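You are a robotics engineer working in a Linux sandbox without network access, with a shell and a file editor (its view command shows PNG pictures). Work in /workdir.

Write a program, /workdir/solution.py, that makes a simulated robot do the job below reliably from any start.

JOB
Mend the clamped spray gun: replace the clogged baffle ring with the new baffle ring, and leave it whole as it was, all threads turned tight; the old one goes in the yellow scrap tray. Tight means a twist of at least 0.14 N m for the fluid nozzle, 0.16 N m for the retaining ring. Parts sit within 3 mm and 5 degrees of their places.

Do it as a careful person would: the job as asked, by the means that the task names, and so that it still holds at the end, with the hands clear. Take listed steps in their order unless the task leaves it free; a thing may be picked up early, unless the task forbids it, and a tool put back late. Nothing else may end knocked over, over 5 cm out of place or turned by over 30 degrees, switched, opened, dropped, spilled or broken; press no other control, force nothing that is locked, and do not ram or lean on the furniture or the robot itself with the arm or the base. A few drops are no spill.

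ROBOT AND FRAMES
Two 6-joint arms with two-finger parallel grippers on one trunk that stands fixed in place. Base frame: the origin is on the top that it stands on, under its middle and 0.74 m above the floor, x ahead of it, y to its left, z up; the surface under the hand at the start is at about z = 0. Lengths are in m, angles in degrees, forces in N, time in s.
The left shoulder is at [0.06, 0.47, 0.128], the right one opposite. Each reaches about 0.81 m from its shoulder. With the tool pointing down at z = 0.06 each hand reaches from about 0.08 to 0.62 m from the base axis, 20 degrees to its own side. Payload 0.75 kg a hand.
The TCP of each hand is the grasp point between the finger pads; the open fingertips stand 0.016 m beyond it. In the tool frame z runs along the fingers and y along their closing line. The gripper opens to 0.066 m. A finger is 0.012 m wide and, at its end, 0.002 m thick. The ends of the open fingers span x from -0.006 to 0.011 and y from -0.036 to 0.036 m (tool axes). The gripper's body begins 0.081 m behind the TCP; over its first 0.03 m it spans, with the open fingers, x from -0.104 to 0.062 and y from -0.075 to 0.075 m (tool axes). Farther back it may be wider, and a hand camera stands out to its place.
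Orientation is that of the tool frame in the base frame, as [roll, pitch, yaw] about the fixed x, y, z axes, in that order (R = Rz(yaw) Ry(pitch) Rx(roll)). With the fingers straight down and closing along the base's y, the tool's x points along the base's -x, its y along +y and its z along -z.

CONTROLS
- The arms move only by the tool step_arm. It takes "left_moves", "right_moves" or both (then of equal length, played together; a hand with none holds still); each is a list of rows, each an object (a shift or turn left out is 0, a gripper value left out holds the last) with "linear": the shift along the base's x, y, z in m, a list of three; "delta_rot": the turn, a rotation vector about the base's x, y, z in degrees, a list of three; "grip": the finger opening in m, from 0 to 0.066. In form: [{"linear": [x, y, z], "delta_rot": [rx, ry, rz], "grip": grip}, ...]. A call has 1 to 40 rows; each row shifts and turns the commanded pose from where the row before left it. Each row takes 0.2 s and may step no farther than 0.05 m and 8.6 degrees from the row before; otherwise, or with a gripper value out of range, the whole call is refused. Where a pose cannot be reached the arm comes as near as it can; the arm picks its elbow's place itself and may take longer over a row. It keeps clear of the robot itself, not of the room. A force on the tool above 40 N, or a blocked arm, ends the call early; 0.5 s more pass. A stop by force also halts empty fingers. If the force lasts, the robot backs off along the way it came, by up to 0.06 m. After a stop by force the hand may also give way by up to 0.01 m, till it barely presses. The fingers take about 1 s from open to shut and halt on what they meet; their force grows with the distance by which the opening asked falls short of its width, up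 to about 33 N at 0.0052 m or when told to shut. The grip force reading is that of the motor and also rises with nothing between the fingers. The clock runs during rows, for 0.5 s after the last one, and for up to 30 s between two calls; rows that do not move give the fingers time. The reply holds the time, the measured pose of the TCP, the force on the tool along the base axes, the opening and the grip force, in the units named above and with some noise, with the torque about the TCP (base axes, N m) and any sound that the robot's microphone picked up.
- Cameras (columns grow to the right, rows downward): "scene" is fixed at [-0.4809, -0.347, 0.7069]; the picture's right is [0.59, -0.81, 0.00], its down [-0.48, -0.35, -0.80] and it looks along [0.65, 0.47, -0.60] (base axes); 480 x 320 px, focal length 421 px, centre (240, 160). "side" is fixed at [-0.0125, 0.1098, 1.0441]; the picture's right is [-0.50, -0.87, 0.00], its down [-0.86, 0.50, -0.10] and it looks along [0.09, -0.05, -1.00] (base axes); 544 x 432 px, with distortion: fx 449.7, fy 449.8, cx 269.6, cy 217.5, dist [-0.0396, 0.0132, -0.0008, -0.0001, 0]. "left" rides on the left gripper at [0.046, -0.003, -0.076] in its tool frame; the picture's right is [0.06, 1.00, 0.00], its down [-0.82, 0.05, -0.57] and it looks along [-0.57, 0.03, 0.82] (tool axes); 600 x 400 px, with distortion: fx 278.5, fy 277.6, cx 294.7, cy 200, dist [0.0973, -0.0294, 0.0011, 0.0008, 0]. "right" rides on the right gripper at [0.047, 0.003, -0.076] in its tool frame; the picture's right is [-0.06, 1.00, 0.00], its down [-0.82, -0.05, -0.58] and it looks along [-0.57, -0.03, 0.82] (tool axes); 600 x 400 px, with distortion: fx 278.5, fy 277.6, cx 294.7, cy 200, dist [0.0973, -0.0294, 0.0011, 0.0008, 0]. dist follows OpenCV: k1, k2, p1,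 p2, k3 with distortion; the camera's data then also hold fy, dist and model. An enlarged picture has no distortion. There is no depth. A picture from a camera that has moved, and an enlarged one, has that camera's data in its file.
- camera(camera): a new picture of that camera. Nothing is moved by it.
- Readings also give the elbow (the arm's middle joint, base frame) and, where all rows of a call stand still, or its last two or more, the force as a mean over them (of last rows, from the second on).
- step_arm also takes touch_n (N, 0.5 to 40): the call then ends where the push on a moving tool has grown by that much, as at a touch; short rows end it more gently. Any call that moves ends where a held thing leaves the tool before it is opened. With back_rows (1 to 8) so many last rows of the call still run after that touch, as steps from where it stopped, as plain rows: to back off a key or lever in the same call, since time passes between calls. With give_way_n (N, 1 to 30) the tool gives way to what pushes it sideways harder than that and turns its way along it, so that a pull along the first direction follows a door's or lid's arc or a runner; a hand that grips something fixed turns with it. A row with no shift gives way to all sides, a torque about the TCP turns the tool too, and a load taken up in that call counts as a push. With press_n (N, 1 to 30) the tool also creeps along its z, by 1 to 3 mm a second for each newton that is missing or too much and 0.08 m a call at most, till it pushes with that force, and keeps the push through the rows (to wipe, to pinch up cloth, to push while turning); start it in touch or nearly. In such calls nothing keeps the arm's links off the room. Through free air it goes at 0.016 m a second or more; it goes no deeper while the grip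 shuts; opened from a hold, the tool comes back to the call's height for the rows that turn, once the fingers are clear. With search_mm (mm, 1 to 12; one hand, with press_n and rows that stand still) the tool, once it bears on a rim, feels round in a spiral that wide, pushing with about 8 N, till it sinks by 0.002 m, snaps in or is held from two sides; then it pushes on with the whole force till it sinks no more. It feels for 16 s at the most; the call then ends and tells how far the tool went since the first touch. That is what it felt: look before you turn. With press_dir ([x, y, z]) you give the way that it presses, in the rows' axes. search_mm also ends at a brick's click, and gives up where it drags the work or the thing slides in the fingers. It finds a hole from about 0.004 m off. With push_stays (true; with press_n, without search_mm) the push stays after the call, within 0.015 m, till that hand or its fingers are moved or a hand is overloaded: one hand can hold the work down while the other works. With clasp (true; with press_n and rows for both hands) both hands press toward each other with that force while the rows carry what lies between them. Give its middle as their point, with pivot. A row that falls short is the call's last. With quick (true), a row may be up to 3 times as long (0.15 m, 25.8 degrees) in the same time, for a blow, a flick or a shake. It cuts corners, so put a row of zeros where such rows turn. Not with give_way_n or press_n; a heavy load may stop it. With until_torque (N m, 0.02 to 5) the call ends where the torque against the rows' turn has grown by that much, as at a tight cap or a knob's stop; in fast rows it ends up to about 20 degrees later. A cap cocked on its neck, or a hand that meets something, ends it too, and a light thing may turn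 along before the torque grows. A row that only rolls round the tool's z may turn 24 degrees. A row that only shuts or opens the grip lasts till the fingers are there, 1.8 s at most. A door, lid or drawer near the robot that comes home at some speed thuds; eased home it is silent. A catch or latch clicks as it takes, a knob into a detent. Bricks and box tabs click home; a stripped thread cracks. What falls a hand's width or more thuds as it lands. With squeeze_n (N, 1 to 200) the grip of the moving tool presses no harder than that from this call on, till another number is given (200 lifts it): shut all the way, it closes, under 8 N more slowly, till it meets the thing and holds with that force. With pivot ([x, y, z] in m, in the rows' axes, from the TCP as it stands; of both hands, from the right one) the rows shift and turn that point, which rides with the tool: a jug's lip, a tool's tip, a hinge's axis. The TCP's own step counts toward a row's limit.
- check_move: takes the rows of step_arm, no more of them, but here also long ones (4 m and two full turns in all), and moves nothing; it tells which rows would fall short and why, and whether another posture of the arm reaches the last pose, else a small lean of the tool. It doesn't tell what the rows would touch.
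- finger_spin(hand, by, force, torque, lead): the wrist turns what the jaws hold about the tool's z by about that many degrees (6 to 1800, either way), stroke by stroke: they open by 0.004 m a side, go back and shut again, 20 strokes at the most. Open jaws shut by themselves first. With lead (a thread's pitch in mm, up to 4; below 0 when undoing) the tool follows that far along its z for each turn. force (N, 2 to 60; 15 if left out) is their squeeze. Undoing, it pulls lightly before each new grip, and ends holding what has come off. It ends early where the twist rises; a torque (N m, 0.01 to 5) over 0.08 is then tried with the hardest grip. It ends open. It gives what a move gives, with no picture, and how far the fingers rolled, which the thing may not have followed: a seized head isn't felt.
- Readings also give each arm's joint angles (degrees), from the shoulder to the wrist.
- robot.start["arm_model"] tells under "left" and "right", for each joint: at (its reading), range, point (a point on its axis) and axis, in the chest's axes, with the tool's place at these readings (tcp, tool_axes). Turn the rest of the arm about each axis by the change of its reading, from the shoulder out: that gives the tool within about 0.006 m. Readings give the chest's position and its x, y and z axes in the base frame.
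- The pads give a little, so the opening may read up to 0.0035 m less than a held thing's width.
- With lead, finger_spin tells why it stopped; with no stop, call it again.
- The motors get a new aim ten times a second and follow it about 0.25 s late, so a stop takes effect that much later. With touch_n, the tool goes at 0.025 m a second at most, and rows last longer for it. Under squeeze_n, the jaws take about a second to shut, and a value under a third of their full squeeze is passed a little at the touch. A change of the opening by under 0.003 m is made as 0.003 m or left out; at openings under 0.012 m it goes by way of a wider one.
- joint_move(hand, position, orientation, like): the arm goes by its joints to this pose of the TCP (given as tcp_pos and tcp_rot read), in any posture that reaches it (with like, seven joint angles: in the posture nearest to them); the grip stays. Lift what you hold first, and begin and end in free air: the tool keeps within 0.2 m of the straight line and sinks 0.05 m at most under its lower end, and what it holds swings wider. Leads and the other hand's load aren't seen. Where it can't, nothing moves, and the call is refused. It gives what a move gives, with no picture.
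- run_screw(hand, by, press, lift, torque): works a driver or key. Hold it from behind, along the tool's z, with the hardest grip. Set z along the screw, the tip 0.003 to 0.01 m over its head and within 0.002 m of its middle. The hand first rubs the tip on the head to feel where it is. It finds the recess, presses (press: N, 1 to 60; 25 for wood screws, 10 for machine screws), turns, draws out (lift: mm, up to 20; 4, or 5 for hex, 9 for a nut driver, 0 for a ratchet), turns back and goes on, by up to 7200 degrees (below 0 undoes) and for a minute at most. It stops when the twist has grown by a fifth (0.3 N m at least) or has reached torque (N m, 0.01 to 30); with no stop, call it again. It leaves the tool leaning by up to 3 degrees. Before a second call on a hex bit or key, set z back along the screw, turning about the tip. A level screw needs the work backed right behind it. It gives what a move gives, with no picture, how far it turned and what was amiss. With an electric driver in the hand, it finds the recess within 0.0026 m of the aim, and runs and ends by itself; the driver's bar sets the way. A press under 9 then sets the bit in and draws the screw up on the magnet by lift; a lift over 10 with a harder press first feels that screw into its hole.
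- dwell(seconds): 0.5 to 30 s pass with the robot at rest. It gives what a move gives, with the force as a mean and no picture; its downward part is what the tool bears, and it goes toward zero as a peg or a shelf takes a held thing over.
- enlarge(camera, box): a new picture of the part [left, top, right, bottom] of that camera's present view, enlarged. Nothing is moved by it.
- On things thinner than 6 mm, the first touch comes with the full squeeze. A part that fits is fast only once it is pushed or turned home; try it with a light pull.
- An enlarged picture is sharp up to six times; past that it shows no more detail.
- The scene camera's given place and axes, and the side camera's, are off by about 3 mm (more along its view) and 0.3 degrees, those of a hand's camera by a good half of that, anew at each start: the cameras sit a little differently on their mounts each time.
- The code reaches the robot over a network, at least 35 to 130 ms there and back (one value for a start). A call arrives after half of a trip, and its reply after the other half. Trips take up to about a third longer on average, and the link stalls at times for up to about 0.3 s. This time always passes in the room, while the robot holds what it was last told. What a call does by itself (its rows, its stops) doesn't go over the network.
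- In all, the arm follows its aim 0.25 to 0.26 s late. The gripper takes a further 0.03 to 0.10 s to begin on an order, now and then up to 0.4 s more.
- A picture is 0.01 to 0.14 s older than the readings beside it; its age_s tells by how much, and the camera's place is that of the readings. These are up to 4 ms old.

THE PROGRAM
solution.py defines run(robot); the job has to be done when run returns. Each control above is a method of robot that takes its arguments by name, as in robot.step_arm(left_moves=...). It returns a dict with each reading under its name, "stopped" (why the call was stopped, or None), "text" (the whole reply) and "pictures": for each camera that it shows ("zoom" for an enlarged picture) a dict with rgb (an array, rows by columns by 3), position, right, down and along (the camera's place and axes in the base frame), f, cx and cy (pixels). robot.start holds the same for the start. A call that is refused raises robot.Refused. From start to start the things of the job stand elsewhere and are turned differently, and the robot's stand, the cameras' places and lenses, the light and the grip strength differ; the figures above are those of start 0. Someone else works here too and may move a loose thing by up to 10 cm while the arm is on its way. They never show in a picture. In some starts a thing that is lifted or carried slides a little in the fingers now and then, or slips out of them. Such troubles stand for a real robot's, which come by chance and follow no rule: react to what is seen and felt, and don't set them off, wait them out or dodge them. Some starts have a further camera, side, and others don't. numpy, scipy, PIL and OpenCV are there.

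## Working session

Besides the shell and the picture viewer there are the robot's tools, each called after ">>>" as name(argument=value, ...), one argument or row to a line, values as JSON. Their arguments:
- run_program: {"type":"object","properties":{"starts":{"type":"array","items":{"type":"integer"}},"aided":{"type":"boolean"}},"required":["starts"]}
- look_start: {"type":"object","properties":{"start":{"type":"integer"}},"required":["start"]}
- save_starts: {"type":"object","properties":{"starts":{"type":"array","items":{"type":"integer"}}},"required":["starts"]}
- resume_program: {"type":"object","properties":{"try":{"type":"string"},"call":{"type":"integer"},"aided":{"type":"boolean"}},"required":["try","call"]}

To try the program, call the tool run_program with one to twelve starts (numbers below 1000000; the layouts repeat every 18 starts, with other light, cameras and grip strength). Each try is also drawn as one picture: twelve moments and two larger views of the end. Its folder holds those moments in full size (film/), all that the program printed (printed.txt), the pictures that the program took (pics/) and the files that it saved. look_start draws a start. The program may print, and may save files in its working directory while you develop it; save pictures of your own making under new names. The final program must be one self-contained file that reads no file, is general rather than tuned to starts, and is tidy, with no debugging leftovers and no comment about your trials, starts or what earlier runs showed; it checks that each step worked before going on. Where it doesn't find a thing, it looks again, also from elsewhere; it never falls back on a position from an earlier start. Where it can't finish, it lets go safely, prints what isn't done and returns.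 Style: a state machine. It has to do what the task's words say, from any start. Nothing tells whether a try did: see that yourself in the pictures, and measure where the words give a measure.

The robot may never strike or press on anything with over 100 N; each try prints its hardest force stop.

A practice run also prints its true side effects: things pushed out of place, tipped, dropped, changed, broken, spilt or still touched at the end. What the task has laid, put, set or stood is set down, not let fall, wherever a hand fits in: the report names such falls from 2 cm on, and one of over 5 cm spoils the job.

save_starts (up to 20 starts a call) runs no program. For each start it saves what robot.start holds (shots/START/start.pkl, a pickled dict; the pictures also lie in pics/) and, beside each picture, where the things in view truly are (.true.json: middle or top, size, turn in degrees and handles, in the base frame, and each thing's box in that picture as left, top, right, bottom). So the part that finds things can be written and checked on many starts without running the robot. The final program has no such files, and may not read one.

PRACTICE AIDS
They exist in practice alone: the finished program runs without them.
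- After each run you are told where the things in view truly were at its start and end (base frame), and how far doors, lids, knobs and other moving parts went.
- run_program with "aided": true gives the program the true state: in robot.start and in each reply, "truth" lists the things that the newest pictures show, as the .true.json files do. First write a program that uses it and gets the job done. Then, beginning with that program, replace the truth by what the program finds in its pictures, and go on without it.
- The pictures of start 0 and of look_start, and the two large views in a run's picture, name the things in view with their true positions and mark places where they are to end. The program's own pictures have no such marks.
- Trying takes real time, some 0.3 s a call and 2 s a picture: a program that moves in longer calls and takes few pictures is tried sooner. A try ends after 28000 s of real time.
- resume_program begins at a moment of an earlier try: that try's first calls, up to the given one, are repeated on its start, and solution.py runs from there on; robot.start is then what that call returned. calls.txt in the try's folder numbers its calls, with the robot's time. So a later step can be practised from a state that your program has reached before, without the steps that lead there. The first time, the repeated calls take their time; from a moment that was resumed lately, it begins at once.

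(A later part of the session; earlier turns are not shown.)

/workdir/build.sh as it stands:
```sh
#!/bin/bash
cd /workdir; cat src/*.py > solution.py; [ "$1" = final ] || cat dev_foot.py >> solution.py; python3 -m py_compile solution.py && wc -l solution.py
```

```bash
cd /workdir && cat src/e_fit.py src/f_parts.py src/g_bench.py
```

```text
# ---------------------------------------------------------------- round parts in pictures

def circle(radius, height, count, middle=(0.0, 0.0)):
    """Points on a level circle, each followed by its tangent."""
    a = np.linspace(0, 2 * np.pi, count, endpoint=False)
    return np.c_[middle[0] + radius * np.cos(a), middle[1] + radius * np.sin(a), np.full(count, height),
                 -np.sin(a), np.cos(a), np.zeros(count)]


def segment(a, b, count=8):
    """Points on a straight edge, each followed by its tangent."""
    return np.c_[np.linspace(a, b, count + 2)[1:-1], np.tile(unit(np.subtract(b, a, dtype=float)), (count, 1))]


class Shape:
    """A round thing, in mm from the middle of its foot.

    `rims` (radius, height) are its sharp circles, the first two of them on its upper side; `body` (inner and outer
    radius, lower and upper height) is what may hide them; `face` (radius, height) is a circle on which it shows its
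    `paint`; `marks` are the edges that tell its turn, and they repeat after `period` degrees.
    """

    def __init__(self, name, rims, body, face, paint, marks=(), period=360):
        self.name, self.paint, self.period = name, paint, period
        self.rims, self.body = np.array(rims) * MM, np.array(body) * MM
        self.face = circle(face[0] * MM, face[1] * MM, 24)[:, :3]
        self.outline = np.vstack([circle(r, z, int(24 + 4 * r / MM)) for r, z in self.rims])
        self.marks = np.vstack([np.zeros((0, 6)), *marks]) * np.r_[[MM] * 3, [1] * 3]
        self.radius, self.height = self.body[:, 1].max(), self.body[:, 3].max()

    def visible(self, points, eye):
        """Which of these points the thing itself does not hide from an eye, all in the thing's own axes."""
        steps = points[:, None] + unit(eye - points)[:, None] * np.arange(1, 45)[:, None] * MM
        r, z = np.hypot(steps[..., 0], steps[..., 1])[..., None], steps[..., 2:]
        inner, outer, low, high = self.body.T
        return ~np.any((r > inner + 0.2 * MM) & (r < outer - 0.2 * MM) & (z > low) & (z < high - 0.2 * MM), axis=(1, 2))


class Sighting:
    """Where a shape stands: its foot, its axes, and the share of its edges that the pictures bear out."""

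    def __init__(self, shape, foot, axes=np.eye(3), support=0.0):
        self.shape, self.foot, self.axes, self.support = shape, np.array(foot, float), axes, support

    @property
    def yaw(self):
        level = swing(self.axes[:, 2], UP) @ self.axes[:, 0]
        return float(np.degrees(np.arctan2(level[1], level[0])))

    @property
    def tilt(self):
        return angle_between(self.axes[:, 2], UP)

    @property
    def middle(self):
        return self.world(self.shape.height / 2 * UP)

    def world(self, points):
        return self.foot + points @ self.axes.T

    def in_tool(self, position, axes):
        """This sighting in the axes of a tool in that pose: a hold."""
        return Sighting(self.shape, (self.foot - position) @ axes, axes.T @ self.axes, self.support)

    def carried(self, position, axes):
        """Where a part in this hold is when the tool has that pose."""
        return Sighting(self.shape, position + axes @ self.foot, axes @ self.axes, self.support)

    def tool_pose(self, hold, rise=0.0):
        """The tool's pose that brings a part in that hold to here, or that far above."""
        axes = self.axes @ hold.axes.T
        return self.foot + rise * UP - axes @ hold.foot, axes

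    def edges(self, view, local):
        """The edge points that this view shows, with their pixels and the normals there."""
        local = local[self.shape.visible(local[:, :3], (view.position - self.foot) @ self.axes)]
        pixels = view.pixels(self.world(local[:, :3]))
        along = view.pixels(self.world(local[:, :3] + 0.1 * MM * local[:, 3:])) - pixels
        shown = view.inside(pixels, 3) & np.any(along != 0, axis=1)
        return local[shown, :3], pixels[shown], unit(along[shown])[:, ::-1] * [1, -1]

    def painted(self, views):
        """Whether its face has the right colour, as far as the views show it."""
        colours = np.vstack([view.colours(self.world(self.shape.face)) for view in views])
        colours = colours[~np.isnan(colours[:, 0])]
        return len(colours) == 0 or np.mean(self.shape.paint(colours)) > 0.25


def edge_strength(view, pixels, normals):
    """How clearly an edge with that normal runs through each pixel, from 0 to 1."""
    gx, gy = (sample(g, pixels) for g in view.gradients())
    across = np.linalg.norm(gx * normals[..., :1] + gy * normals[..., 1:], axis=-1)
    along = np.linalg.norm(gy * normals[..., :1] - gx * normals[..., 1:], axis=-1)
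    clear = np.maximum(across - 2 * along, 0)
    return clear / (clear + 4)


def rim_map(guess, views, reach, cell):
    """For a grid of places round a guess, across its axis: how well the shape's upper rims would fit there."""
    margin = int(guess.shape.radius / cell) + 2
    steps = np.arange(-int(reach / cell) - margin, int(reach / cell) + margin + 1) * cell
    grid = guess.world(np.stack(np.meshgrid(steps, steps, [0.0]), -1)[:, :, 0])
    total, weight = 0.0, 1e-9
    for radius, height in guess.shape.rims[:2]:
        y, x = np.mgrid[-margin:margin + 1, -margin:margin + 1]
        band = np.exp(-(np.hypot(x, y) - radius / cell) ** 2)
        kernel = band / band.sum() * np.exp(2j * np.arctan2(y, x))
        field, shown = 0.0, 0.0
        for view in views:
            pixels = view.pixels(grid + height * guess.axes[:, 2])
            level = sample(view.tones(max(0.6, 0.5 * cell * view.focal[0] / np.linalg.norm(view.position - guess.foot))), pixels)
            slope = np.sum(((cv2.Sobel(level, -1, 1, 0) + 1j * cv2.Sobel(level, -1, 0, 1)) / 8) ** 2, axis=-1)
            clear = view.shows(pixels)
            field, shown = field + clear * slope / (np.abs(slope) + 0.02), shown + clear
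        share = np.sqrt(radius)
        total = total + share * (cv2.filter2D(field.real, -1, kernel.real) + cv2.filter2D(field.imag, -1, kernel.imag))
        weight = weight + share * (0.25 * len(views) + 0.75 * cv2.filter2D(shown, -1, np.abs(kernel)))
    inner = (slice(margin, -margin),) * 2
    return grid[inner], (total / weight)[inner]


def peaks(score, count):
    """The indices of a map's highest summits."""
    summits = np.argwhere(score == cv2.dilate(score, np.ones((5, 5))))
    return tuple(summits[np.argsort(-score[tuple(summits.T)])[:count]].T)


def candidates(guesses, views, reach, cell, count):
    """The likeliest places of a shape within reach of one of the guesses."""
    found = []
    for guess in guesses:
        grid, score = rim_map(guess, views, reach, cell)
        best = peaks(score, count)
        found += [Sighting(guess.shape, foot, guess.axes, value) for foot, value in zip(grid[best], score[best])]
    return sorted(found, key=lambda s: -s.support)[:count]


def refine(guess, views, windows, spread, lean):
    """Draw a shape onto the edges in the pictures, which are sought within windows (mm) that narrow.

    `spread` (m, along the guess's axis) and `lean` (degrees) say how far the guess may be out; it is free sideways.
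    """
    shape, fit = guess.shape, Sighting(guess.shape, guess.foot, guess.axes)
    firm = 1 / np.r_[0.05, 0.05, spread, np.radians([lean, lean, 20])]
    for window in windows:
        rows, gaps, weights = [], [], []
        for view in views:
            points, pixels, normals = fit.edges(view, shape.outline)
            if len(points) == 0:
                continue
            scale = view.focal[0] / np.linalg.norm(view.position - fit.foot)
            half = max(window * MM * scale, 1.5)
            offsets = np.linspace(-half, half, 25)
            strength = edge_strength(view, pixels[:, None] + normals[:, None] * offsets[:, None], normals[:, None])
            summit = np.pad((strength[:, 1:-1] >= strength[:, :-2]) & (strength[:, 1:-1] >= strength[:, 2:]), ((0, 0), (1, 1)))
            liking = strength * summit * np.exp(-0.7 * (offsets / half) ** 2)
            best = liking.argmax(1)
            arms = (fit.world(points) - fit.foot)[:, None]
            nudges = np.concatenate([guess.axes.T + 0 * arms, np.cross(guess.axes.T, arms)], 1)
            shifts = view.pixels(fit.foot + arms + 1e-5 * nudges) - pixels[:, None]
            rows.append(np.sum(shifts * normals[:, None], -1) / 1e-5 / half)
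            gaps.append(offsets[best] / half)
            weights.append((strength * summit)[np.arange(len(best)), best])
        if not rows:
            return fit
        rows, gaps, weights = np.vstack(rows), np.concatenate(gaps), np.concatenate(weights)
        strayed = np.r_[(fit.foot - guess.foot) @ guess.axes, turn_of(fit.axes @ guess.axes.T) @ guess.axes]
        step = np.zeros(6)
        for width in (1.0, 0.5, 0.3, 0.3):
            trust = weights / (1 + ((gaps - rows @ step) / width) ** 2) ** 2
            step = np.linalg.solve(rows.T * trust @ rows + np.diag(firm ** 2), rows.T * trust @ gaps - firm ** 2 * strayed)
        fit.foot, fit.axes = fit.foot + guess.axes @ step[:3], turn(guess.axes @ step[3:]) @ fit.axes
        fit.support = float(np.mean((weights > 0.3) & (np.abs(gaps - rows @ step) < 0.6)))
    return fit


def find_turn(fit, views):
    """Turn a sighting about its own axis till its marks lie on edges."""
    def score(degrees):
        turned = Sighting(fit.shape, fit.foot, fit.axes @ turn(UP * np.radians(degrees)))
        found = [(view, *turned.edges(view, fit.shape.marks)[1:]) for view in views]
        return sum(edge_strength(view, pixels, normals).sum() for view, pixels, normals in found if len(pixels))

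    angles = np.arange(0, fit.shape.period, 1.0)
    scores = np.array([score(a) for a in angles])
    best = np.argmax(sum(np.roll(scores, k) * w for k, w in ((-2, 1), (-1, 2), (0, 3), (1, 2), (2, 1))))
    near = np.arange(-2, 3)
    lift = scores[(best + near) % len(angles)] - np.median(scores)
    lift = np.maximum(lift, 1e-6) ** 2
    fit.axes = fit.axes @ turn(UP * np.radians(angles[best] + lift @ near / lift.sum()))
    return fit


def best_fit(guesses, views, reach, spread, lean, least):
    """The best sighting near these guesses, or None if the pictures bear out less than that share of its edges."""
    pixel = min(np.linalg.norm(view.position - guesses[0].foot) / view.focal[0] for view in views)
    cell = float(np.clip(2 * pixel, 0.5 * MM, 1.2 * MM))
    windows = np.array([2.4, 1.6, 1.0, 0.6, 0.4, 0.4]) * cell / MM
    if len(guesses) > 1:
        windows = np.r_[2.0, 2.0, windows]
    fits = [refine(c, views, windows, spread, lean) for c in candidates(guesses, views, reach, cell, 3 + len(guesses) // 4)]
    fits = [fit for fit in fits if fit.support >= least and fit.painted(views)]
    if not fits:
        return None
    fit = max(fits, key=lambda s: s.support)
    return find_turn(fit, views) if len(fit.shape.marks) else fit


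# ---------------------------------------------------------------- the things of the job
# Colours are red, green and blue as multiples of those of the wooden top.

def is_black(colour):
    return (colour[..., 0] < 0.65) & (colour[..., 2] > colour[..., 0])


def is_pale(colour):
    return (colour[..., 2] > 0.7) & (colour[..., 2] > 1.15 * colour[..., 0])


def is_yellow(colour):
    return (colour[..., 1] > 0.88 * colour[..., 0]) & (colour[..., 2] < 0.78 * colour[..., 1])


def is_red(colour):
    return colour[..., 1] < 0.8 * colour[..., 0]


def is_wood(colour):
    red, green, blue = np.moveaxis(colour, -1, 0)
    return (np.abs(red - 1.05) < 0.5) & (np.abs(green / red - 0.97) < 0.13) & (np.abs(blue / green - 0.96) < 0.17)


class Part(Shape):
    """A part of the gun's nose, in mm.

    `seat` is the height of its foot over that of the gun head. The fingers take it where it is `width` wide, with
    their ends `tip` over its foot. A threaded part has a `pitch`, comes to rest `thread` over its seat when it is
    put on, and is `tight` at that twist (N m).
    """

    def __init__(self, *shape, seat, width, tip, pitch=0.0, thread=0.0, tight=0.0):
        super().__init__(*shape)
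        self.seat, self.width, self.tip, self.pitch, self.thread = np.array([seat, width, tip, pitch, thread]) * MM
        self.tight = tight
        self.opening = self.width + 17 * MM


HOLES = [circle(1.35, 10, 12, 12.7 * heading(45 * k)) for k in range(8)]
HORNS = [segment(np.multiply(a, [side, 1, 1]), np.multiply(b, [side, 1, 1])) for side in (-1, 1) for a, b in (
    ((6.2, -3.7, 21), (6.2, 3.7, 21)), ((6.2, -3.7, 21), (10, -3.7, 30.5)), ((6.2, 3.7, 21), (10, 3.7, 30.5)),
    ((11, -3.7, 31), (11, 3.7, 31)))]

RETAINER = Part('retaining ring', [(14.6, 24), (21.4, 24)], [(14.6, 21.4, 0, 24)], (18, 24), is_black,
                seat=4, width=41.4, tip=3.5, pitch=1.5, thread=3.8, tight=0.16)
CAP = Part('air cap', [(12.5, 21), (2.3, 21), (14.1, 17.3), (16.2, 3.8)],
           [(0, 12.5, 0, 21), (0, 14.1, 0, 17.3), (0, 16.2, 0, 3.8), (12, 12, 21, 31)], (4.5, 21), is_yellow, HORNS, 180,
           seat=20, width=26.8, tip=6.5)
NOZZLE = Part('fluid nozzle', [(10.15, 25.2), (7.0, 25.2), (1.4, 35.2)],
              [(0, 4.3, 0, 15), (0, 10.15, 15, 25.2), (0, 5.5, 25, 28), (0, 3.8, 28, 31), (0, 1.4, 31, 35.2)],
              (8.6, 25.2), is_pale, seat=5, width=18.7, tip=17.3, pitch=1.0, thread=2.2, tight=0.14)
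NEW_BAFFLE = Part('new baffle ring', [(16, 10), (7.05, 9.3), (16, 0.3)], [(7.05, 16, 0, 10)], (9.5, 10), is_pale, HOLES, 45,
                  seat=10, width=30.8, tip=3.3)
OLD_BAFFLE = Part('clogged baffle ring', [(16, 10), (7.05, 9.3)], [(7.05, 16, 0, 10)], (14.5, 10), is_red, HOLES, 45,
                  seat=10, width=30.8, tip=3.3)
HEAD = Shape('gun head', [(16.3, 10), (4.7, 13.6), (5.3, 15)], [(0, 16.3, 0, 10), (5.4, 6.4, 10, 15)], (11, 10), is_pale)
HEAD_HEIGHT = 0.12

# The parts board is known by its socket for the nozzle, and measured from the foot of that.
BOARD_LOW, BOARD_HIGH, BOARD_TOP, PEG = np.array([-125, -40]), np.array([45, 110]), 12 * MM, (-80, 70)
CORNERS = [at(BOARD_LOW, 0), at((BOARD_LOW[0], BOARD_HIGH[1]), 0), at(BOARD_HIGH, 0), at((BOARD_HIGH[0], BOARD_LOW[1]), 0)]
SOCKET = Shape('parts board', [(7.65, 16.3), (4.6, 15.5), (7.65, 0.1)], [(4.6, 7.65, 0, 16.3)], (6.5, 16.3), is_black,
               [segment(CORNERS[k - 1], CORNERS[k], 32) for k in range(4)] + [circle(5.3, 6.5, 16, PEG)])
TRAY_FLOOR, TRAY_RIM = 4 * MM, 30 * MM


# ---------------------------------------------------------------- the bench

CELL = 2 * MM
TOP = np.stack(np.meshgrid(np.arange(-0.06, 0.40, CELL), np.arange(-0.42, 0.42, CELL), [0.0], indexing='ij'), -1)[:, :, 0]

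# Boxes round one half of a hand (tool axes): a finger's end, the rest of that finger, and the gripper's body.
HAND_LOW = np.array([[-0.007, 0.0, 0.0], [-0.014, 0.0, -0.08], [-0.104, -0.1, -0.2]])
HAND_HIGH = np.array([[0.008, 0.004, 0.016], [0.018, 0.016, 0.0], [0.066, 0.075, -0.072]])


def nearest_views(views, point, count=6):
    shown = [view for view in views if view.shows(view.pixels(point[None]))[0]]
    return sorted(shown, key=lambda view: np.linalg.norm(view.position - point))[:count]


def column(foot, radius, height, margin):
    """Obstacle points on the wall of an upright cylinder, each with the margin to keep from it."""
    points = np.vstack([circle(radius, z, 8 + int(500 * radius))[:, :3] for z in np.linspace(0, height, 2 + int(height / 0.015))])
    return np.c_[foot + points, np.full(len(points), margin)]


def find_tray(views):
    """The middle of the yellow tray's floor, or None."""
    yellow = is_yellow(seen_colours(views, TOP + TRAY_RIM / 2 * UP)).astype(np.uint8)
    patches = cv2.findContours(cv2.morphologyEx(yellow, cv2.MORPH_OPEN, np.ones((2, 2))), cv2.RETR_EXTERNAL, cv2.CHAIN_APPROX_SIMPLE)[0]
    if not patches:
        return None
    middle, size, _ = cv2.minAreaRect(max(patches, key=lambda patch: cv2.contourArea(cv2.convexHull(patch))))
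    return TOP[0, 0] + at(np.array(middle[::-1]) * CELL, TRAY_FLOOR) if 0.09 < min(size) * CELL < 0.17 else None


class Bench:
    """What is known of the things on the top. `places` holds the last sighting of each part that lies on it."""

    def __init__(self, left_views, cloud):
        ring = best_fit([Sighting(RETAINER, [0.17, 0.0, HEAD_HEIGHT + RETAINER.seat])], left_views, 0.13, 0.005, 1, 0.25)
        if ring is None:
            raise Setback('the spray gun was not found')
        self.nose_samples = [ring.foot - RETAINER.seat * UP]
        self.places, self.board, self.colours = {}, None, np.full(TOP.shape, np.nan)
        self.update(left_views)
        tall = cloud[(cloud[:, 2] > 0.035) & (cloud[:, 2] < 0.4) & (self.off_board(cloud) > 0.025)]
        company = np.sum(np.linalg.norm(tall[:, None] - tall, axis=-1) < 0.025, axis=1)
        self.tall = tall[company > 4]

    def update(self, views):
        """Take in where the board lies and what covers the top, as far as these views show it."""
        if NOZZLE not in self.places:
            self.board = best_fit([Sighting(SOCKET, [0.13, 0.24, BOARD_TOP])], views, 0.17, 0.001, 0.3, 0.4) or self.board
        if self.board is None:
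            raise Setback('the parts board was not found')
        colours = seen_colours(views, TOP + self.level(TOP)[..., None] * UP)
        self.colours = np.where(np.isnan(colours), self.colours, colours)

    @property
    def nose(self):
        """The foot of the gun head."""
        return np.median(self.nose_samples, axis=0)

    def on_gun(self, sighting):
        return np.hypot(*(sighting.foot - self.nose)[:2]) < 6 * MM and sighting.foot[2] > self.nose[2] - 5 * MM

    def off_board(self, points):
        """How far outside the board's outline these points are; below zero within it."""
        local = ((points - self.board.foot) * [1, 1, 0] @ self.board.axes)[..., :2]
        return np.maximum(BOARD_LOW * MM - local, local - BOARD_HIGH * MM).max(-1)

    def level(self, points):
        return np.where(self.off_board(points) < 0, BOARD_TOP, 0.0)

    def obstacles(self, part, near):
        """Points that a hand which works on this part has to keep off, each with its margin."""
        things = [column(np.zeros(3), 0.02, 0.45, 0.012), column(np.zeros(3), 0.055, 0.06, 0.005),
                  column(self.board.world(at(PEG, 0) * MM), 5.3 * MM, 6.5 * MM, 1 * MM)]
        things += [column(at((0.06, side * 0.47), 0), 0.11, 0.1, 0.005) for side in (-1, 1)]
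        things += [column(s.middle - s.shape.height / 2 * UP, s.shape.radius, s.shape.height, 2 * MM)
                   for other, s in self.places.items() if other is not part]
        if np.linalg.norm((near - self.board.foot)[:2]) > 6 * MM:
            things.append(column(self.board.foot, SOCKET.radius, SOCKET.height, 1 * MM))
        tall = self.tall
        if np.linalg.norm((near - self.nose)[:2]) > 0.01:
            things.append(column(self.nose * [1, 1, 0], RETAINER.radius, HEAD_HEIGHT + 0.055, 0.01))
        else:
            tall = tall[np.linalg.norm((tall - self.nose)[:, :2], axis=1) > 0.05]
        points = np.vstack(things + [np.c_[tall, np.full(len(tall), 0.01)]])
        return points[np.linalg.norm(points[:, :3] - near, axis=1) < 0.3]

    def clearance(self, obstacles, position, axes, opening):
        """How much room a hand in this pose has beyond the margins."""
        low, high = (box + np.outer([1, 1, 0], [0, opening / 2, 0]) for box in (HAND_LOW, HAND_HIGH))
        local = (obstacles[:, :3] - position) @ axes
        local[:, 1] = np.abs(local[:, 1])
        gaps = np.maximum(low - local[:, None], local[:, None] - high)
        room = np.linalg.norm(np.maximum(gaps, 0), axis=-1) + np.minimum(gaps.max(-1), 0) - obstacles[:, 3:]
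        ends = position + np.array([[x[k, 0], side * high[k, 1], high[k, 2]] for k in range(3) for x in (low, high) for side in (-1, 1)]) @ axes.T
        over = ends[:, 2] - np.where(self.off_board(ends) < 3 * MM, BOARD_TOP, 0.0)
        return min(room.min(initial=1.0), 5 * over[:4].min() - 3 * MM, over[4:].min() - 3 * MM)

    def rate(self, arm, obstacles, position, axes, opening):
        """How good a pose is to work in: up to 1 with ample room, below 0 where the hand or the elbow may touch."""
        if abs(arm.roll_of(position, axes)) > 150:
            return -np.inf
        q = arm.angles_for(position, axes, arm.rough_angles(position, axes))
        if q is None:
            return -np.inf
        room = min(self.clearance(obstacles, position, axes, opening), 0.012)
        play = min(np.degrees(np.abs(arm.limits - q[:, None]).min()), 20)
        return room / 0.012 - max(arm.elbow_out(q), 0) / 0.005 - (20 - play) / 15 - abs(arm.roll_of(position, axes)) / 1000

    def grasp(self, arm, sighting, shun=()):
        """The best pose in which to take a part, and its rating. The hand leans about its closing line if need be."""
        part, obstacles, options = sighting.shape, self.obstacles(sighting.shape, sighting.foot), []
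        upright = swing(UP, sighting.axes[:, 2])
        for lean in (0, -10, 10, -20, 20, -30, 30, -40, 40):
            if options and max(rating for rating, _, _ in options) > 1 - abs(lean) / 40:
                break
            tip = sighting.world((part.tip + max(0.0, 0.007 * np.sin(np.radians(abs(lean))) - 2 * MM)) * UP)
            for yaw in range(0, 360, 10):
                axes = upright @ pointing_down(yaw) @ turn([0, np.radians(lean), 0])
                position = tip - FINGERTIP * axes[:, 2]
                rating = self.rate(arm, obstacles, position, axes, part.opening) - abs(lean) / 40
                options.append((rating - sum(abs(wrap(yaw - bad, 180)) < 25 for bad in shun), position, axes))
        return max(options, key=lambda option: option[0])

    def setting(self, arm, hold, foot, yaws):
        """The best of these turns in which to set down a held part."""
        obstacles = self.obstacles(hold.shape, foot)
        targets = [Sighting(hold.shape, foot, turn(UP * np.radians(yaw))) for yaw in yaws]
        return max(targets, key=lambda target: self.rate(arm, obstacles, *target.tool_pose(hold), hold.shape.opening))

    def resting(self, shape, place, most_tilt):
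        """The ways in which a shape may lie about that place."""
        guesses = [Sighting(shape, at(place, self.level(place)))]
        for tilt in np.radians(np.arange(20, most_tilt + 1, 20)):
            for azimuth in np.linspace(0, 360, int(18 * np.sin(tilt)) + 1, endpoint=False):
                axes = swing(UP, np.cos(tilt) * UP + np.sin(tilt) * heading(azimuth))
                middle = self.level(place + shape.radius * heading(azimuth)) + shape.radius * np.sin(tilt) + shape.height / 2 * abs(np.cos(tilt))
                guesses.append(Sighting(shape, at(place, middle) - shape.height / 2 * axes[:, 2], axes))
        return guesses

    def find(self, part, views):
        """Look for a part on the top: first for patches of its colour and size, then for its edges."""
        paint = part.paint(seen_colours(views, TOP + (self.level(TOP)[..., None] + part.height / 2) * UP)).astype(np.float32)
        size = int(part.radius / CELL)
        paint = cv2.GaussianBlur(paint, (0, 0), 0.5 * size)
        around = cv2.circle(np.zeros((4 * size + 5,) * 2, np.uint8), (2 * size + 2,) * 2, 2 * size + 2, 1)
        patches = paint - cv2.dilate(paint, around)
        fits = []
        for place in TOP[peaks(patches, 5)]:
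            near = nearest_views(views, place)
            if near:
                fits.append(best_fit(self.resting(part, place, 40), near, 0.014, 0.008, 15, 0.45))
        fit = max(filter(None, fits), key=lambda s: s.support, default=None)
        return Sighting(part, at(fit.middle, self.level(fit.middle)), support=fit.support) if fit and fit.tilt < 8 else fit

    def free_spot(self, arm, part, shun=()):
        """A bare, level place where the hand has room to set a part down, on the board if there is one."""
        bare = is_wood(self.colours) & (np.abs(self.off_board(TOP)) > 2 * MM)
        room = cv2.distanceTransform(np.pad(bare, 1).astype(np.uint8), cv2.DIST_L2, 5)[1:-1, 1:-1] * CELL
        spots = TOP[::4, ::4][room[::4, ::4] > part.radius + 6 * MM]
        taken = [(s.middle, s.shape.radius) for other, s in self.places.items() if other is not part] + [(s, 0.0) for s in shun]
        for place, radius in taken + [(self.board.foot, NOZZLE.radius), (self.board.world(at(PEG, 0) * MM), 0.0)]:
            spots = spots[np.linalg.norm((spots - place)[:, :2], axis=1) > part.radius + radius + 0.022]
        spots = spots[np.linalg.norm((spots - arm.points[0])[:, :2], axis=1) > 0.215]
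        spots = spots + self.level(spots)[:, None] * UP
        for spot in spots[np.argsort(np.linalg.norm(spots - self.board.world(at((-40, 0), 0) * MM), axis=1) - 2 * spots[:, 2])]:
            obstacles, position = self.obstacles(part, spot), spot + (part.tip + FINGERTIP) * UP
            if sum(self.rate(arm, obstacles, position, pointing_down(yaw), part.opening) > 0.7 for yaw in range(0, 360, 30)) >= 3:
                return spot
        return None
```

```bash
cd /workdir && cat src/c_view.py dev_foot.py kp.py; ./build.sh
```

```text
# ---------------------------------------------------------------- pictures

def camera_axes(picture):
    return nearest_rotation(np.array([picture['right'], picture['down'], picture['along']]).T)


def sample(image, pixels):
    maps = pixels.reshape(-1, pixels.shape[-2], 2).astype(np.float32)
    return cv2.remap(image, maps, None, cv2.INTER_LINEAR).reshape(pixels.shape[:-1] + image.shape[2:])


def seen_colours(views, points):
    """The colour of each point as most of the views show it; NaN where none does."""
    layers = np.sort([view.colours(points) for view in views], axis=0)
    middle = np.maximum(np.sum(~np.isnan(layers), axis=0) - 1, 0) / 2
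    return sum(np.take_along_axis(layers, k.astype(int)[None], 0)[0] for k in (np.floor(middle), np.ceil(middle))) / 2


class View:
    """A hand camera's picture, taken at the joint readings `q`. Pixel (0, 0) is the middle of the first pixel."""

    def __init__(self, picture, arm, q):
        self.rgb, self.arm, self.q = np.asarray(picture['rgb']), arm, q
        self.focal = np.array([picture['f'], picture.get('fy', picture['f'])], float)
        self.centre = np.array([picture['cx'], picture['cy']], float) - 0.5
        self.dist = np.array(picture.get('dist', np.zeros(5)), float)
        self.size = np.array(self.rgb.shape[1::-1])
        self.hidden = np.zeros(self.rgb.shape[:2], np.uint8)
        self.smoothed, self.slope_images = {}, None
        self.place()

    def place(self):
        self.position, self.axes = self.arm.camera_pose(self.q)

    def pixels(self, points):
        local = (points - self.position) @ self.axes
        depth = np.maximum(local[..., 2], 1e-4)
        x, y = np.clip(local[..., 0] / depth, -2, 2), np.clip(local[..., 1] / depth, -1.2, 1.2)
        k1, k2, p1, p2, k3 = self.dist
        r2 = x * x + y * y
        gain = 1 + np.minimum(r2, 2) * (k1 + np.minimum(r2, 2) * k2) + k3 * r2 ** 3
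        bent = np.stack([x * gain + 2 * p1 * x * y + p2 * (r2 + 2 * x * x),
                         y * gain + p1 * (r2 + 2 * y * y) + 2 * p2 * x * y], -1)
        return np.where(local[..., 2:] > 1e-4, self.centre + self.focal * bent, -1e4)

    def slopes(self, pixels):
        """Directions in the camera's own axes, as x / z and y / z."""
        bent = ((np.asarray(pixels, float) - self.centre) / self.focal).reshape(-1, 1, 2)
        return cv2.undistortPointsIter(bent, np.eye(3), self.dist, None, None, (3, 30, 1e-9)).reshape(-1, 2)

    def inside(self, pixels, margin=0):
        return np.all((pixels >= margin) & (pixels <= self.size - 1 - margin), axis=-1)

    def shows(self, pixels):
        return self.inside(pixels, 3) & (sample(self.hidden, pixels) == 0)

    def hide(self, points):
        """Leave out what lies behind these points, the fingers and the room between them."""
        corners = np.vstack([self.pixels(points), np.argwhere(self.hidden)[:, ::-1]]).astype(np.int32)
        self.hidden = cv2.dilate(cv2.fillConvexPoly(self.hidden.copy(), cv2.convexHull(corners), 1), np.ones((9, 9)))

    def colours(self, points):
        """The colours at these points as multiples of the top's colour; NaN where they are not shown."""
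        pixels = self.pixels(points)
        return np.where(self.shows(pixels)[..., None], (sample(self.rgb, pixels) + 2.0) / self.arm.top_colour, np.nan)

    def tones(self, blur):
        """The colours on a scale on which grain is about as strong in the dark as in the light."""
        blur = round(blur * 4) / 4
        if blur not in self.smoothed:
            self.smoothed[blur] = cv2.GaussianBlur(np.sqrt(self.rgb.astype(np.float32) + 5), (0, 0), blur)
        return self.smoothed[blur]

    def gradients(self):
        """The slopes of the tones to the right and downward, as multiples of what grain gives."""
        if self.slope_images is None:
            gx, gy = cv2.Sobel(self.tones(1.0), -1, 1, 0), cv2.Sobel(self.tones(1.0), -1, 0, 1)
            grain = max(np.percentile(np.sqrt(np.sum(gx ** 2 + gy ** 2, axis=-1)), 30), 0.15)
            self.slope_images = gx / np.float32(grain), gy / np.float32(grain)
        return self.slope_images


# ======== development logging
import pickle, time, traceback
np.set_printoptions(precision=1, suppress=True, linewidth=220)
_notes = open('notes.txt', 'w')
def note(*a): print(*a, file=_notes, flush=True)
import builtins
def print(*a, **k):
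    if 'file' in k: return builtins.print(*a, **k)
    note('   PRINT', *a)
    if str(a[0]).startswith(('Not done', 'Done', 'CRASH')): builtins.print(' '.join(map(str, a))[:60])
def desc(s): return 'None' if s is None else '%s %s tilt %.1f yaw %.1f sup %.2f' % (s.shape.name, s.foot * 1000, s.tilt, s.yaw, s.support)
class Rec:
    def __init__(s, robot):
        s.__dict__.update(r=robot, start=robot.start, Refused=robot.Refused, n=0, last=robot.start, truth={}, pics=0, told=set(), fmax=0)
    def __getattr__(s, n):
        f = getattr(s.r, n)
        def g(**kw):
            s.n += 1
            r = f(**kw)
            if 'time_s' in r: s.last = r
            if n in ('camera', 'enlarge'): s.pics += 1
            for t in r.get('truth', []): s.truth[t['name']] = t
            s.fresh = {t['name'] for t in r.get('truth', [])}
            for l in r['text'].split('\n'):
                if 'time_s' in r and not l.startswith(('left_', 'right_', 'chest', 'time_s', 'left joints', 'right joints', 'stops so')) and not (l.startswith('hardest') and l in s.told):
                    s.told.add(l); note('      !', s.n, l[:300])
            return r
        return g
KEEP = []
def _logged(name):
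    f = getattr(Mender, name)
    def g(self, *a, **k):
        note('%s t %.0f call %d pic %d %s p %s yaw %.0f' % (name.upper(), self.robot.last['time_s'], self.robot.n, self.robot.pics, '%s/%s' % (self.part.name, self.goal) if self.steps else '', self.arm.pose()[0] * 1000, yaw_of(self.arm.pose()[1])))
        try: return f(self, *a, **k)
        except self.robot.Refused as e: raise RuntimeError(e)
    g.__name__ = name
    setattr(Mender, name, g)
for _n in [n for n in vars(Mender)][[n for n in vars(Mender)].index('survey'):]:
    if not _n.startswith('_'): _logged(_n)
_bf = best_fit
def best_fit(guesses, views, *a, **k):
    s = _bf(guesses, views, *a, **k); name = guesses[0].shape.name; rb = views[0].arm.robot; t = rb.truth.get(name)
    note('   fit', name if s is None else '', desc(s), 'views', len(views), 'pic', rb.pics, '' if t is None else 'TRUE %s z %.0f tilt %s yaw %s' % (np.array(t['centre'][:2]) * 1000, t['foot_top_z'][0] * 1000, t['tilt'], t['yaw']))
    if len(views) == 1:
        v = views[0]; KEEP.append(dict(pic=rb.pics, name=name, rgb=cv2.imencode('.jpg', v.rgb, [1, 96])[1], position=v.position, axes=v.axes, focal=v.focal, centre=v.centre, dist=v.dist, top=v.arm.top_colour, guess=(guesses[0].foot, guesses[0].axes), fit=s and (s.foot, s.axes, s.support), tool=v.arm.pose(), truth=t))
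    return s
_tw = Arm.twist
def _twist(self):
    t = _tw(self); print('%.2f' % t, end=' ', file=_notes); return t
Arm.twist = _twist
_mv = Arm.move
def _move(self, *poses, **k):
    _mv(self, *poses, **k)
    if not k.get('free', True): note('   mv miss', (self.pose()[0] - poses[-1][0]) * 1000, 'F', self.reply[self.name + '_contact_force'], 'open %.1f' % (self.opening * 1000))
Arm.move = _move
_st = Arm.settle
def _settle(self, p, r, **k):
    n = self.robot.n; ok = _st(self, p, r, **k); note('   settle', self.robot.n - n, *(x * s for x, s in zip(self.miss(p, r), (1000, 1))), '' if ok else 'FAILED'); return ok
Arm.settle = _settle
def run(robot):
    m = Mender(Rec(robot))
    try: m.run()
    except Exception: note(traceback.format_exc()); print('CRASH')
    finally:
        note('END', m.robot.last['time_s'], m.robot.n); pickle.dump(KEEP, open('keep.pkl', 'wb'))
from devkit import *
S = load_src(); globals().update({k: v for k, v in S.__dict__.items() if k[0] != '_'})
SH={s.name:s for s in (RETAINER,CAP,NOZZLE,NEW_BAFFLE,OLD_BAFFLE,HEAD,SOCKET)}
class FA:
    def __init__(s,k): s.k=k; s.top_colour=k['top']
    def camera_pose(s,q): return s.k['position'],s.k['axes']
def view_of(k):
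    v=View(dict(rgb=cv2.imdecode(k['rgb'],1),f=k['focal'][0],fy=k['focal'][1],cx=k['centre'][0]+.5,cy=k['centre'][1]+.5,dist=k['dist']),FA(k),None); return v
def keeps(run): return pickle.load(open(f'/workdir/runs/{run}/keep.pkl','rb'))
def desc(s): return 'None' if s is None else '%s %s tilt %.1f yaw %.1f sup %.2f' % (s.shape.name, s.foot * 1000, s.tilt, s.yaw, s.support)
def draw(v,*ss):
    im=v.rgb.copy()
    for s,col in zip(ss,((0,255,0),(255,0,255),(255,0,0))):
        if s is None: continue
        for L in (s.shape.outline,s.shape.marks):
            if len(L):
                for u in s.edges(v,L)[1]: cv2.circle(im,(int(round(u[0])),int(round(u[1]))),1,col,-1)
    return im
def sheet(ims,cols=3,w=450):
    ims=[cv2.resize(i,(w,w*2//3),interpolation=cv2.INTER_AREA) for i in ims]; ims+=[ims[0]*0]*(-len(ims)%cols)
    cv2.imwrite('/workdir/view/a.png',np.vstack([np.hstack(ims[k:k+cols]) for k in range(0,len(ims),cols)])[...,::-1])
if __name__=='__main__':
    ims=[]
    for a in sys.argv[1:]:
        run,pics=a.split(':')
        for k in keeps(run):
            if str(k['pic']) in pics.split(','):
                v=view_of(k); sh=SH[k['name']]; g=Sighting(sh,*k['guess']); ims.append(draw(v,k['fit'] and Sighting(sh,*k['fit']),g)); cv2.putText(ims[-1],'%s %d'%(run,k['pic']),(5,25),0,0.8,(255,255,0),2)
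                print(run,k['pic'],v.rgb.shape,np.nanmedian(v.colours(g.world(sh.face)),0),g.painted([v]),[round(refine(c,[v],(1.2,.8,.5,.3,.2,.2),.005,6).support,2) for c in candidates([g],[v],.008,.0005,3)])
    sheet(ims)
1539 solution.py
```

>>> run_program(
  starts=[0,1,3,11],
  aided=true,
)

```text
start 0: the program ran to its end; ended at 609 s after 404 calls; force stops 0; side effects: none; picture: runs/019_start0/film.png
truly, at the start (base frame, m): new baffle ring middle [0.111, 0.226, 0.017], turned -48.0 degrees; air cap middle [0.179, 0.04, 0.155], turned -90.0 degrees; retaining ring middle [0.179, 0.04, 0.136], turned -90.0 degrees; scrap top [0.135, -0.203, 0.004], turned -83.0 degrees; spray gun leaflet middle [0.397, 0.097, 0.133], turned -104.0 degrees; clamped spray gun middle [0.179, 0.01, 0.068], turned -90.0 degrees; gun parts board middle [0.143, 0.277, 0.014], turned -84.0 degrees; yellow scrap tray middle [0.135, -0.203, 0.015], turned -83.0 degrees
truly, at the end (base frame, m): new baffle ring middle [0.115, 0.264, 0.017], turned 28.0 degrees; air cap middle [0.117, 0.149, 0.016], turned 31.0 degrees; fluid nozzle middle [0.186, 0.246, 0.031], turned -104.0 degrees; retaining ring middle [0.197, 0.156, 0.012], turned 11.0 degrees; clogged baffle ring middle [0.139, -0.196, 0.009], turned -90.0 degrees; scrap top [0.135, -0.203, 0.004], turned -83.0 degrees; gun parts board middle [0.143, 0.277, 0.014], turned -84.0 degrees; spray gun leaflet middle [0.397, 0.097, 0.133], turned -104.0 degrees; yellow scrap tray middle [0.135, -0.203, 0.015], turned -83.0 degrees; clamped spray gun middle [0.178, 0.013, 0.068], turned -90.0 degrees
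Not done: new baffle ring not fitted; fluid nozzle not fitte

start 1: the program ran to its end; ended at 982 s after 754 calls; force stops 0; side effects: none; picture: runs/019_start1/film.png
truly, at the start (base frame, m): new baffle ring middle [0.067, 0.294, 0.017], turned -15.0 degrees; air cap middle [0.129, 0.04, 0.155], turned -90.0 degrees; retaining ring middle [0.129, 0.04, 0.136], turned -90.0 degrees; scrap top [0.093, -0.238, 0.004], turned -96.0 degrees; spray gun leaflet middle [0.345, 0.099, 0.133], turned -88.0 degrees; gun parts board middle [0.013, 0.269, 0.014], turned -96.0 degrees; lacquer bottle middle [0.129, -0.71, 0.02], turned -180.0 degrees; clamped spray gun middle [0.129, 0.01, 0.068], turned -90.0 degrees; yellow scrap tray middle [0.093, -0.238, 0.015], turned -96.0 degrees
truly, at the end (base frame, m): new baffle ring middle [0.129, 0.041, 0.135], turned 45.0 degrees; air cap middle [0.129, 0.042, 0.156], turned 92.0 degrees; fluid nozzle middle [0.129, 0.042, 0.142], turned -87.0 degrees; retaining ring middle [0.129, 0.042, 0.136], turned -83.0 degrees; clogged baffle ring middle [0.103, -0.24, 0.009], turned -76.0 degrees; scrap top [0.102, -0.238, 0.004], turned -96.0 degrees; spray gun leaflet middle [0.345, 0.099, 0.133], turned -88.0 degrees; gun parts board middle [0.013, 0.269, 0.014], turned -96.0 degrees; yellow scrap tray middle [0.102, -0.238, 0.015], turned -96.0 degrees; clamped spray gun middle [0.129, 0.012, 0.068], turned -90.0 degrees
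Done.

start 3: the program ran to its end; ended at 7 s after 6 calls; force stops 0; side effects: none; picture: runs/019_start3/film.png
truly, at the start (base frame, m): new baffle ring middle [0.15, 0.189, 0.017], turned 150.0 degrees; air cap middle [0.129, 0.04, 0.155], turned -90.0 degrees; retaining ring middle [0.129, 0.04, 0.136], turned -90.0 degrees; scrap top [0.158, -0.226, 0.004], turned -82.0 degrees; spray gun leaflet middle [0.333, 0.081, 0.133], turned -94.0 degrees; clamped spray gun middle [0.129, 0.01, 0.068], turned -90.0 degrees; yellow scrap tray middle [0.158, -0.226, 0.015], turned -82.0 degrees; gun parts board middle [0.083, 0.248, 0.014], turned -76.0 degrees
truly, at the end (base frame, m): new baffle ring middle [0.15, 0.189, 0.017], turned 150.0 degrees; air cap middle [0.129, 0.04, 0.155], turned -90.0 degrees; retaining ring middle [0.129, 0.04, 0.136], turned -90.0 degrees; scrap top [0.158, -0.226, 0.004], turned -82.0 degrees; gun parts board middle [0.083, 0.248, 0.014], turned -76.0 degrees; spray gun leaflet middle [0.333, 0.081, 0.133], turned -94.0 degrees; clamped spray gun middle [0.129, 0.01, 0.068], turned -90.0 degrees; yellow scrap tray middle [0.158, -0.226, 0.015], turned -82.0 degrees
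Not done: retaining ring not laid aside; air cap not laid as

start 11: the program ran to its end; ended at 633 s after 374 calls; force stops 0; side effects: none; picture: runs/019_start11/film.png
truly, at the start (base frame, m): new baffle ring middle [0.064, 0.293, 0.012], turned -7.0 degrees; air cap middle [0.129, -0.01, 0.155], turned -90.0 degrees; retaining ring middle [0.129, -0.01, 0.136], turned -90.0 degrees; scrap top [0.058, -0.261, 0.004], turned -65.0 degrees; spray gun leaflet middle [0.338, 0.007, 0.133], turned -81.0 degrees; clamped spray gun middle [0.129, -0.04, 0.068], turned -90.0 degrees; gun parts board middle [0.081, 0.202, 0.014], turned -56.0 degrees; yellow scrap tray middle [0.058, -0.261, 0.015], turned -65.0 degrees
truly, at the end (base frame, m): new baffle ring middle [0.064, 0.293, 0.012], turned -7.0 degrees; air cap middle [0.09, 0.228, 0.028], turned -90.0 degrees; fluid nozzle middle [0.134, 0.195, 0.031], turned -169.0 degrees; retaining ring middle [0.09, 0.165, 0.024], turned -106.0 degrees; clogged baffle ring middle [0.049, -0.134, 0.005], turned 0.0 degrees; scrap top [0.058, -0.261, 0.004], turned -65.0 degrees; gun parts board middle [0.081, 0.202, 0.014], turned -56.0 degrees; spray gun leaflet middle [0.338, 0.007, 0.133], turned -81.0 degrees; yellow scrap tray middle [0.058, -0.261, 0.015], turned -65.0 degrees; clamped spray gun middle [0.129, -0.04, 0.068], turned -90.0 degrees
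Not done: clogged baffle ring not put in the scrap tray; new
```

```bash
cd /workdir && echo ---3; cut -c1-260 runs/019_start3/notes.txt | head -30; echo ---0; grep -n "BEGIN_STEP" runs/019_start0/notes.txt | cut -c1-120; awk '/BEGIN_STEP.*new baffle/{f=1} f' runs/019_start0/notes.txt | cut -c1-200 | head -70
```

```text
---3
SURVEY t 0 call 0 pic 0 retaining ring/laid aside p [307.1 177.7 322.9] yaw 0
   PRINT Setback: the right arm cannot reach [ 0.2 -0.3  0.3]
RECOVER t 1 call 1 pic 0 retaining ring/laid aside p [307.1 177.7 322.9] yaw 0
SURVEY t 1 call 1 pic 0 retaining ring/laid aside p [307.1 177.7 322.9] yaw 0
   PRINT Setback: the right arm cannot reach [ 0.2 -0.3  0.3]
RECOVER t 1 call 1 pic 0 retaining ring/laid aside p [307.1 177.7 322.9] yaw 0
SURVEY t 1 call 1 pic 0 retaining ring/laid aside p [307.1 177.7 322.9] yaw 0
   PRINT Setback: the right arm cannot reach [ 0.2 -0.3  0.3]
RECOVER t 1 call 1 pic 0 retaining ring/laid aside p [307.1 177.7 322.9] yaw 0
SURVEY t 1 call 1 pic 0 retaining ring/laid aside p [307.1 177.7 322.9] yaw 0
   PRINT Setback: the right arm cannot reach [ 0.2 -0.3  0.3]
RECOVER t 1 call 1 pic 0 retaining ring/laid aside p [307.1 177.7 322.9] yaw 0
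SURVEY t 1 call 1 pic 0 retaining ring/laid aside p [307.1 177.7 322.9] yaw 0
   PRINT Setback: the right arm cannot reach [ 0.2 -0.3  0.3]
RECOVER t 1 call 1 pic 0 retaining ring/laid aside p [307.1 177.7 322.9] yaw 0
SURVEY t 1 call 1 pic 0 retaining ring/laid aside p [307.1 177.7 322.9] yaw 0
   PRINT Setback: the right arm cannot reach [ 0.2 -0.3  0.3]
RECOVER t 1 call 1 pic 0 retaining ring/laid aside p [307.1 177.7 322.9] yaw 0
SURVEY t 1 call 1 pic 0 retaining ring/laid aside p [307.1 177.7 322.9] yaw 0
   PRINT Setback: the right arm cannot reach [ 0.2 -0.3  0.3]
RECOVER t 1 call 1 pic 0 retaining ring/laid aside p [307.1 177.7 322.9] yaw 0
SURVEY t 1 call 1 pic 0 retaining ring/laid aside p [307.1 177.7 322.9] yaw 0
   PRINT Setback: the right arm cannot reach [ 0.2 -0.3  0.3]
RECOVER t 1 call 1 pic 0 retaining ring/laid aside p [307.1 177.7 322.9] yaw 0
SURVEY t 1 call 1 pic 0 retaining ring/laid aside p [307.1 177.7 322.9] yaw 0
   PRINT Setback: the right arm cannot reach [ 0.2 -0.3  0.3]
GIVE_UP t 1 call 1 pic 0 retaining ring/laid aside p [307.1 177.7 322.9] yaw 0
   PRINT Not done: retaining ring not laid aside; air cap not laid aside; fluid nozzle not stood in the socket; clogged baffle ring not put in the scrap tray; new baffle ring not fitted; fluid nozzle not fitted; air cap not fitted; retaining ring not fitted
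   mv miss [ 0.1 -0.1  0.3] F [-1.3, 1.2, -2.7] open 58.1
END 6.8 6
---0
16:BEGIN_STEP t 99 call 61 pic 28 retaining ring/laid aside p [171.5  39.2 193.3] yaw 144
47:BEGIN_STEP t 184 call 119 pic 36 air cap/laid aside p [188.3 156.5  51.8] yaw 6
67:BEGIN_STEP t 227 call 150 pic 42 fluid nozzle/stood in the socket p [108.4 149.1  57.4] yaw 42
119:BEGIN_STEP t 411 call 255 pic 61 clogged baffle ring/put in the scrap tray p [175.1 248.4  80.9] yaw -68
139:BEGIN_STEP t 453 call 290 pic 67 new baffle ring/fitted p [ 130.5 -197.4   61.4] yaw 77
BEGIN_STEP t 453 call 290 pic 67 new baffle ring/fitted p [ 130.5 -197.4   61.4] yaw 77
LOCATE t 458 call 291 pic 67 new baffle ring/fitted p [200.3 269.2 272.6] yaw 0
   fit  new baffle ring [101.8 224.8  12.7] tilt 0.3 yaw 42.0 sup 0.98 views 1 pic 68 TRUE [111. 226.] z 12 tilt 0 yaw -48.0
PICK t 462 call 293 pic 68 new baffle ring/fitted p [103.  223.6  69.6] yaw -80
   settle 1 [-0.3 -0.2 -0.3] [ 0.2  0.2 -0.1] 
   fit  new baffle ring [101.9 224.6  12.8] tilt 0.2 yaw 42.0 sup 0.94 views 1 pic 69 TRUE [111. 226.] z 12 tilt 0 yaw -48.0
   mv miss [-0.6 -0.4  0.6] F [-0.1, -0.7, 3.5] open 47.7
   settle 1 [ 0.3 -0.2  0.1] [0.3 0.2 0.2] 
LIFT t 470 call 300 pic 69 new baffle ring/fitted p [101.7 224.8  32. ] yaw -80
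   mv miss [ 0.2  0.  -0. ] F [-0.8, 0.2, -4.8] open 30.9
   fit  new baffle ring [101.6 224.7  38.1] tilt 0.0 yaw 42.0 sup 0.91 views 1 pic 70 TRUE [111. 225.] z 37 tilt 0 yaw -48.0
CARRY t 472 call 302 pic 70 new baffle ring/fitted p [101.9 224.8  56.9] yaw -80
   fit  new baffle ring [172.5  38.4 156.7] tilt 1.5 yaw 44.6 sup 0.87 views 1 pic 71 TRUE [180.  39.] z 156 tilt 2 yaw -46.0
LOWER t 476 call 304 pic 71 new baffle ring/fitted p [172.4  38.7 176.4] yaw -78
   settle 2 [0.3 0.3 0.4] [-0.   0.1  0.3] 
   mv miss [ 0.1 -0.6  2.2] F [1.3, -6.3, 1.5] open 30.9
   mv miss [ 0.2 -0.9  2.5] F [0.4, -5.5, 10.0] open 30.9
   mv miss [ 0.4 -1.6  4.3] F [1.0, -2.6, 13.3] open 30.9
   PRINT Setback: the new baffle ring does not go down: it stays 4.3 mm high
RECOVER t 484 call 310 pic 71 new baffle ring/fitted p [171.6  37.4 153.9] yaw -77
   mv miss [ 0.1  0.  -1.9] F [-0.1, -0.2, -3.8] open 30.9
CARRY t 486 call 311 pic 71 new baffle ring/fitted p [171.7  37.4 187.1] yaw -77
   fit  new baffle ring [171.6  38.4 152.1] tilt 4.4 yaw 45.1 sup 0.81 views 1 pic 72 TRUE [180.  39.] z 150 tilt 4 yaw -45.0
LOWER t 488 call 313 pic 72 new baffle ring/fitted p [171.5  37.6 171.5] yaw -77
   settle 3 [ 0.2  0.3 -0. ] [ 0.  0. -0.] 
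   mv miss [-0.4  0.2 -0.1] F [0.3, -4.5, 10.9] open 30.9
   mv miss [-0.2 -0.8  1.1] F [1.1, -3.7, 11.9] open 30.9
   mv miss [-0.4 -0.8  2.4] F [0.2, -8.4, 15.6] open 30.9
   mv miss [-0.3 -0.9  4.2] F [0.5, -2.9, 16.6] open 30.9
   PRINT Setback: the new baffle ring does not go down: it stays 2.7 mm high
RECOVER t 497 call 321 pic 72 new baffle ring/fitted p [170.3  38.9 151.9] yaw -78
   mv miss [ 0.9 -0.  -4.8] F [-0.6, -0.2, -3.9] open 30.9
CARRY t 500 call 322 pic 72 new baffle ring/fitted p [171.2  38.9 182.1] yaw -78
   fit  new baffle ring [170.4  41.3 146.6] tilt 14.4 yaw 46.2 sup 0.70 views 1 pic 73 TRUE [178.  41.] z 141 tilt 14 yaw -43.0
LOWER t 501 call 324 pic 73 new baffle ring/fitted p [170.4  40.3 165.7] yaw -78
   settle 2 [ 0.2 -0.1  0.3] [ 0.3 -0.1  0.2] 
   mv miss [ 1.7 -1.9  3.4] F [0.5, -1.5, 3.1] open 30.9
   mv miss [-0.1  0.3  2.7] F [-0.4, 1.7, 6.8] open 30.9
   mv miss [ 0.3 -0.9  4.2] F [0.2, -0.7, 8.9] open 30.9
   PRINT Setback: the new baffle ring does not go down: it stays 4.2 mm high
RECOVER t 509 call 330 pic 73 new baffle ring/fitted p [170.3  41.9 152.7] yaw -79
   mv miss [ 0.2 -1.1 -1.2] F [0.7, -0.5, -3.6] open 30.9
CARRY t 512 call 331 pic 73 new baffle ring/fitted p [170.6  40.8 186.6] yaw -79
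   fit  new baffle ring [171.7  38.  148.3] tilt 4.3 yaw 45.6 sup 0.80 views 1 pic 74 TRUE [180.  38.] z 147 tilt 4 yaw -45.0
LOWER t 514 call 333 pic 74 new baffle ring/fitted p [171.2  40.8 167.2] yaw -79
   settle 7 [-0.2 -0.   0. ] [0.  0.2 0.1] 
   mv miss [-0.1 -0.1  1.2] F [0.5, -1.3, 3.0] open 30.6
   mv miss [ 0.2 -0.8  2.5] F [0.2, -0.6, 6.7] open 30.6
   mv miss [ 0.3 -1.2  4.2] F [0.7, -1.3, 10.0] open 30.6
   PRINT Setback: the new baffle ring does not go down: it stays 4.3 mm high
RECOVER t 525 call 344 pic 74 new baffle ring/fitted p [170.7  42.1 152.7] yaw -80
   mv miss [-0.8 -0.4 -0.2] F [-0.8, 0.6, -3.8] open 30.6
CARRY t 528 call 345 pic 74 new baffle ring/fitted p [169.9  41.8 187.5] yaw -80
   fit  new baffle ring [170.7  37.9 150.1] tilt 0.9 yaw 44.9 sup 0.79 views 1 pic 75 TRUE [179.  38.] z 150 tilt 1 yaw -45.0
LOWER t 530 call 347 pic 75 new baffle ring/fitted p [169.5  42.7 168.2] yaw -80
   settle 5 [0.4 0.  0.2] [ 0.  -0.2  0.3] 
   mv miss [-0.2 -0.4  1.4] F [0.6, -0.5, 2.5] open 30.6
   mv miss [-0.1 -0.7  3.1] F [0.1, -0.8, 8.6] open 30.6
   mv miss [ 0.2 -1.5  4.2] F [1.6, -1.4, 8.8] open 30.6
   PRINT Setback: the new baffle ring does not go down: it stays 4.3 mm high
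RECOVER t 540 call 356 pic 75 new baffle ring/fitted p [170.1  42.7 152. ] yaw -80
   mv miss [-0.3 -0.  -0.4] F [-0.9, 0.0, -4.2] open 30.6
CARRY t 543 call 357 pic 75 new baffle ring/fitted p [169.7  42.7 186.6] yaw -80
   fit  new baffle ring [169.4  39.3 150.4] tilt 4.8 yaw 45.5 sup 0.76 views 1 pic 76 TRUE [177.  39.] z 149 tilt 5 yaw -45.0
LOWER t 545 call 359 pic 76 new baffle ring/fitted p [168.1  43.7 168.8] yaw -80
   settle 0 [-0.2  0.   0.8] [-0.1 -0.1 -0.4] 
   mv miss [ 0.2  0.4 -0.4] F [0.6, -5.0, 0.7] open 30.6
   mv miss [0.2 0.1 2.7] F [-1.0, 2.7, 3.3] open 30.6
   mv miss [ 0.6 -1.1  4. ] F [1.0, -0.9, 9.2] open 30.6
   PRINT Setback: the new baffle ring does not go down: it stays 4.1 mm high
```

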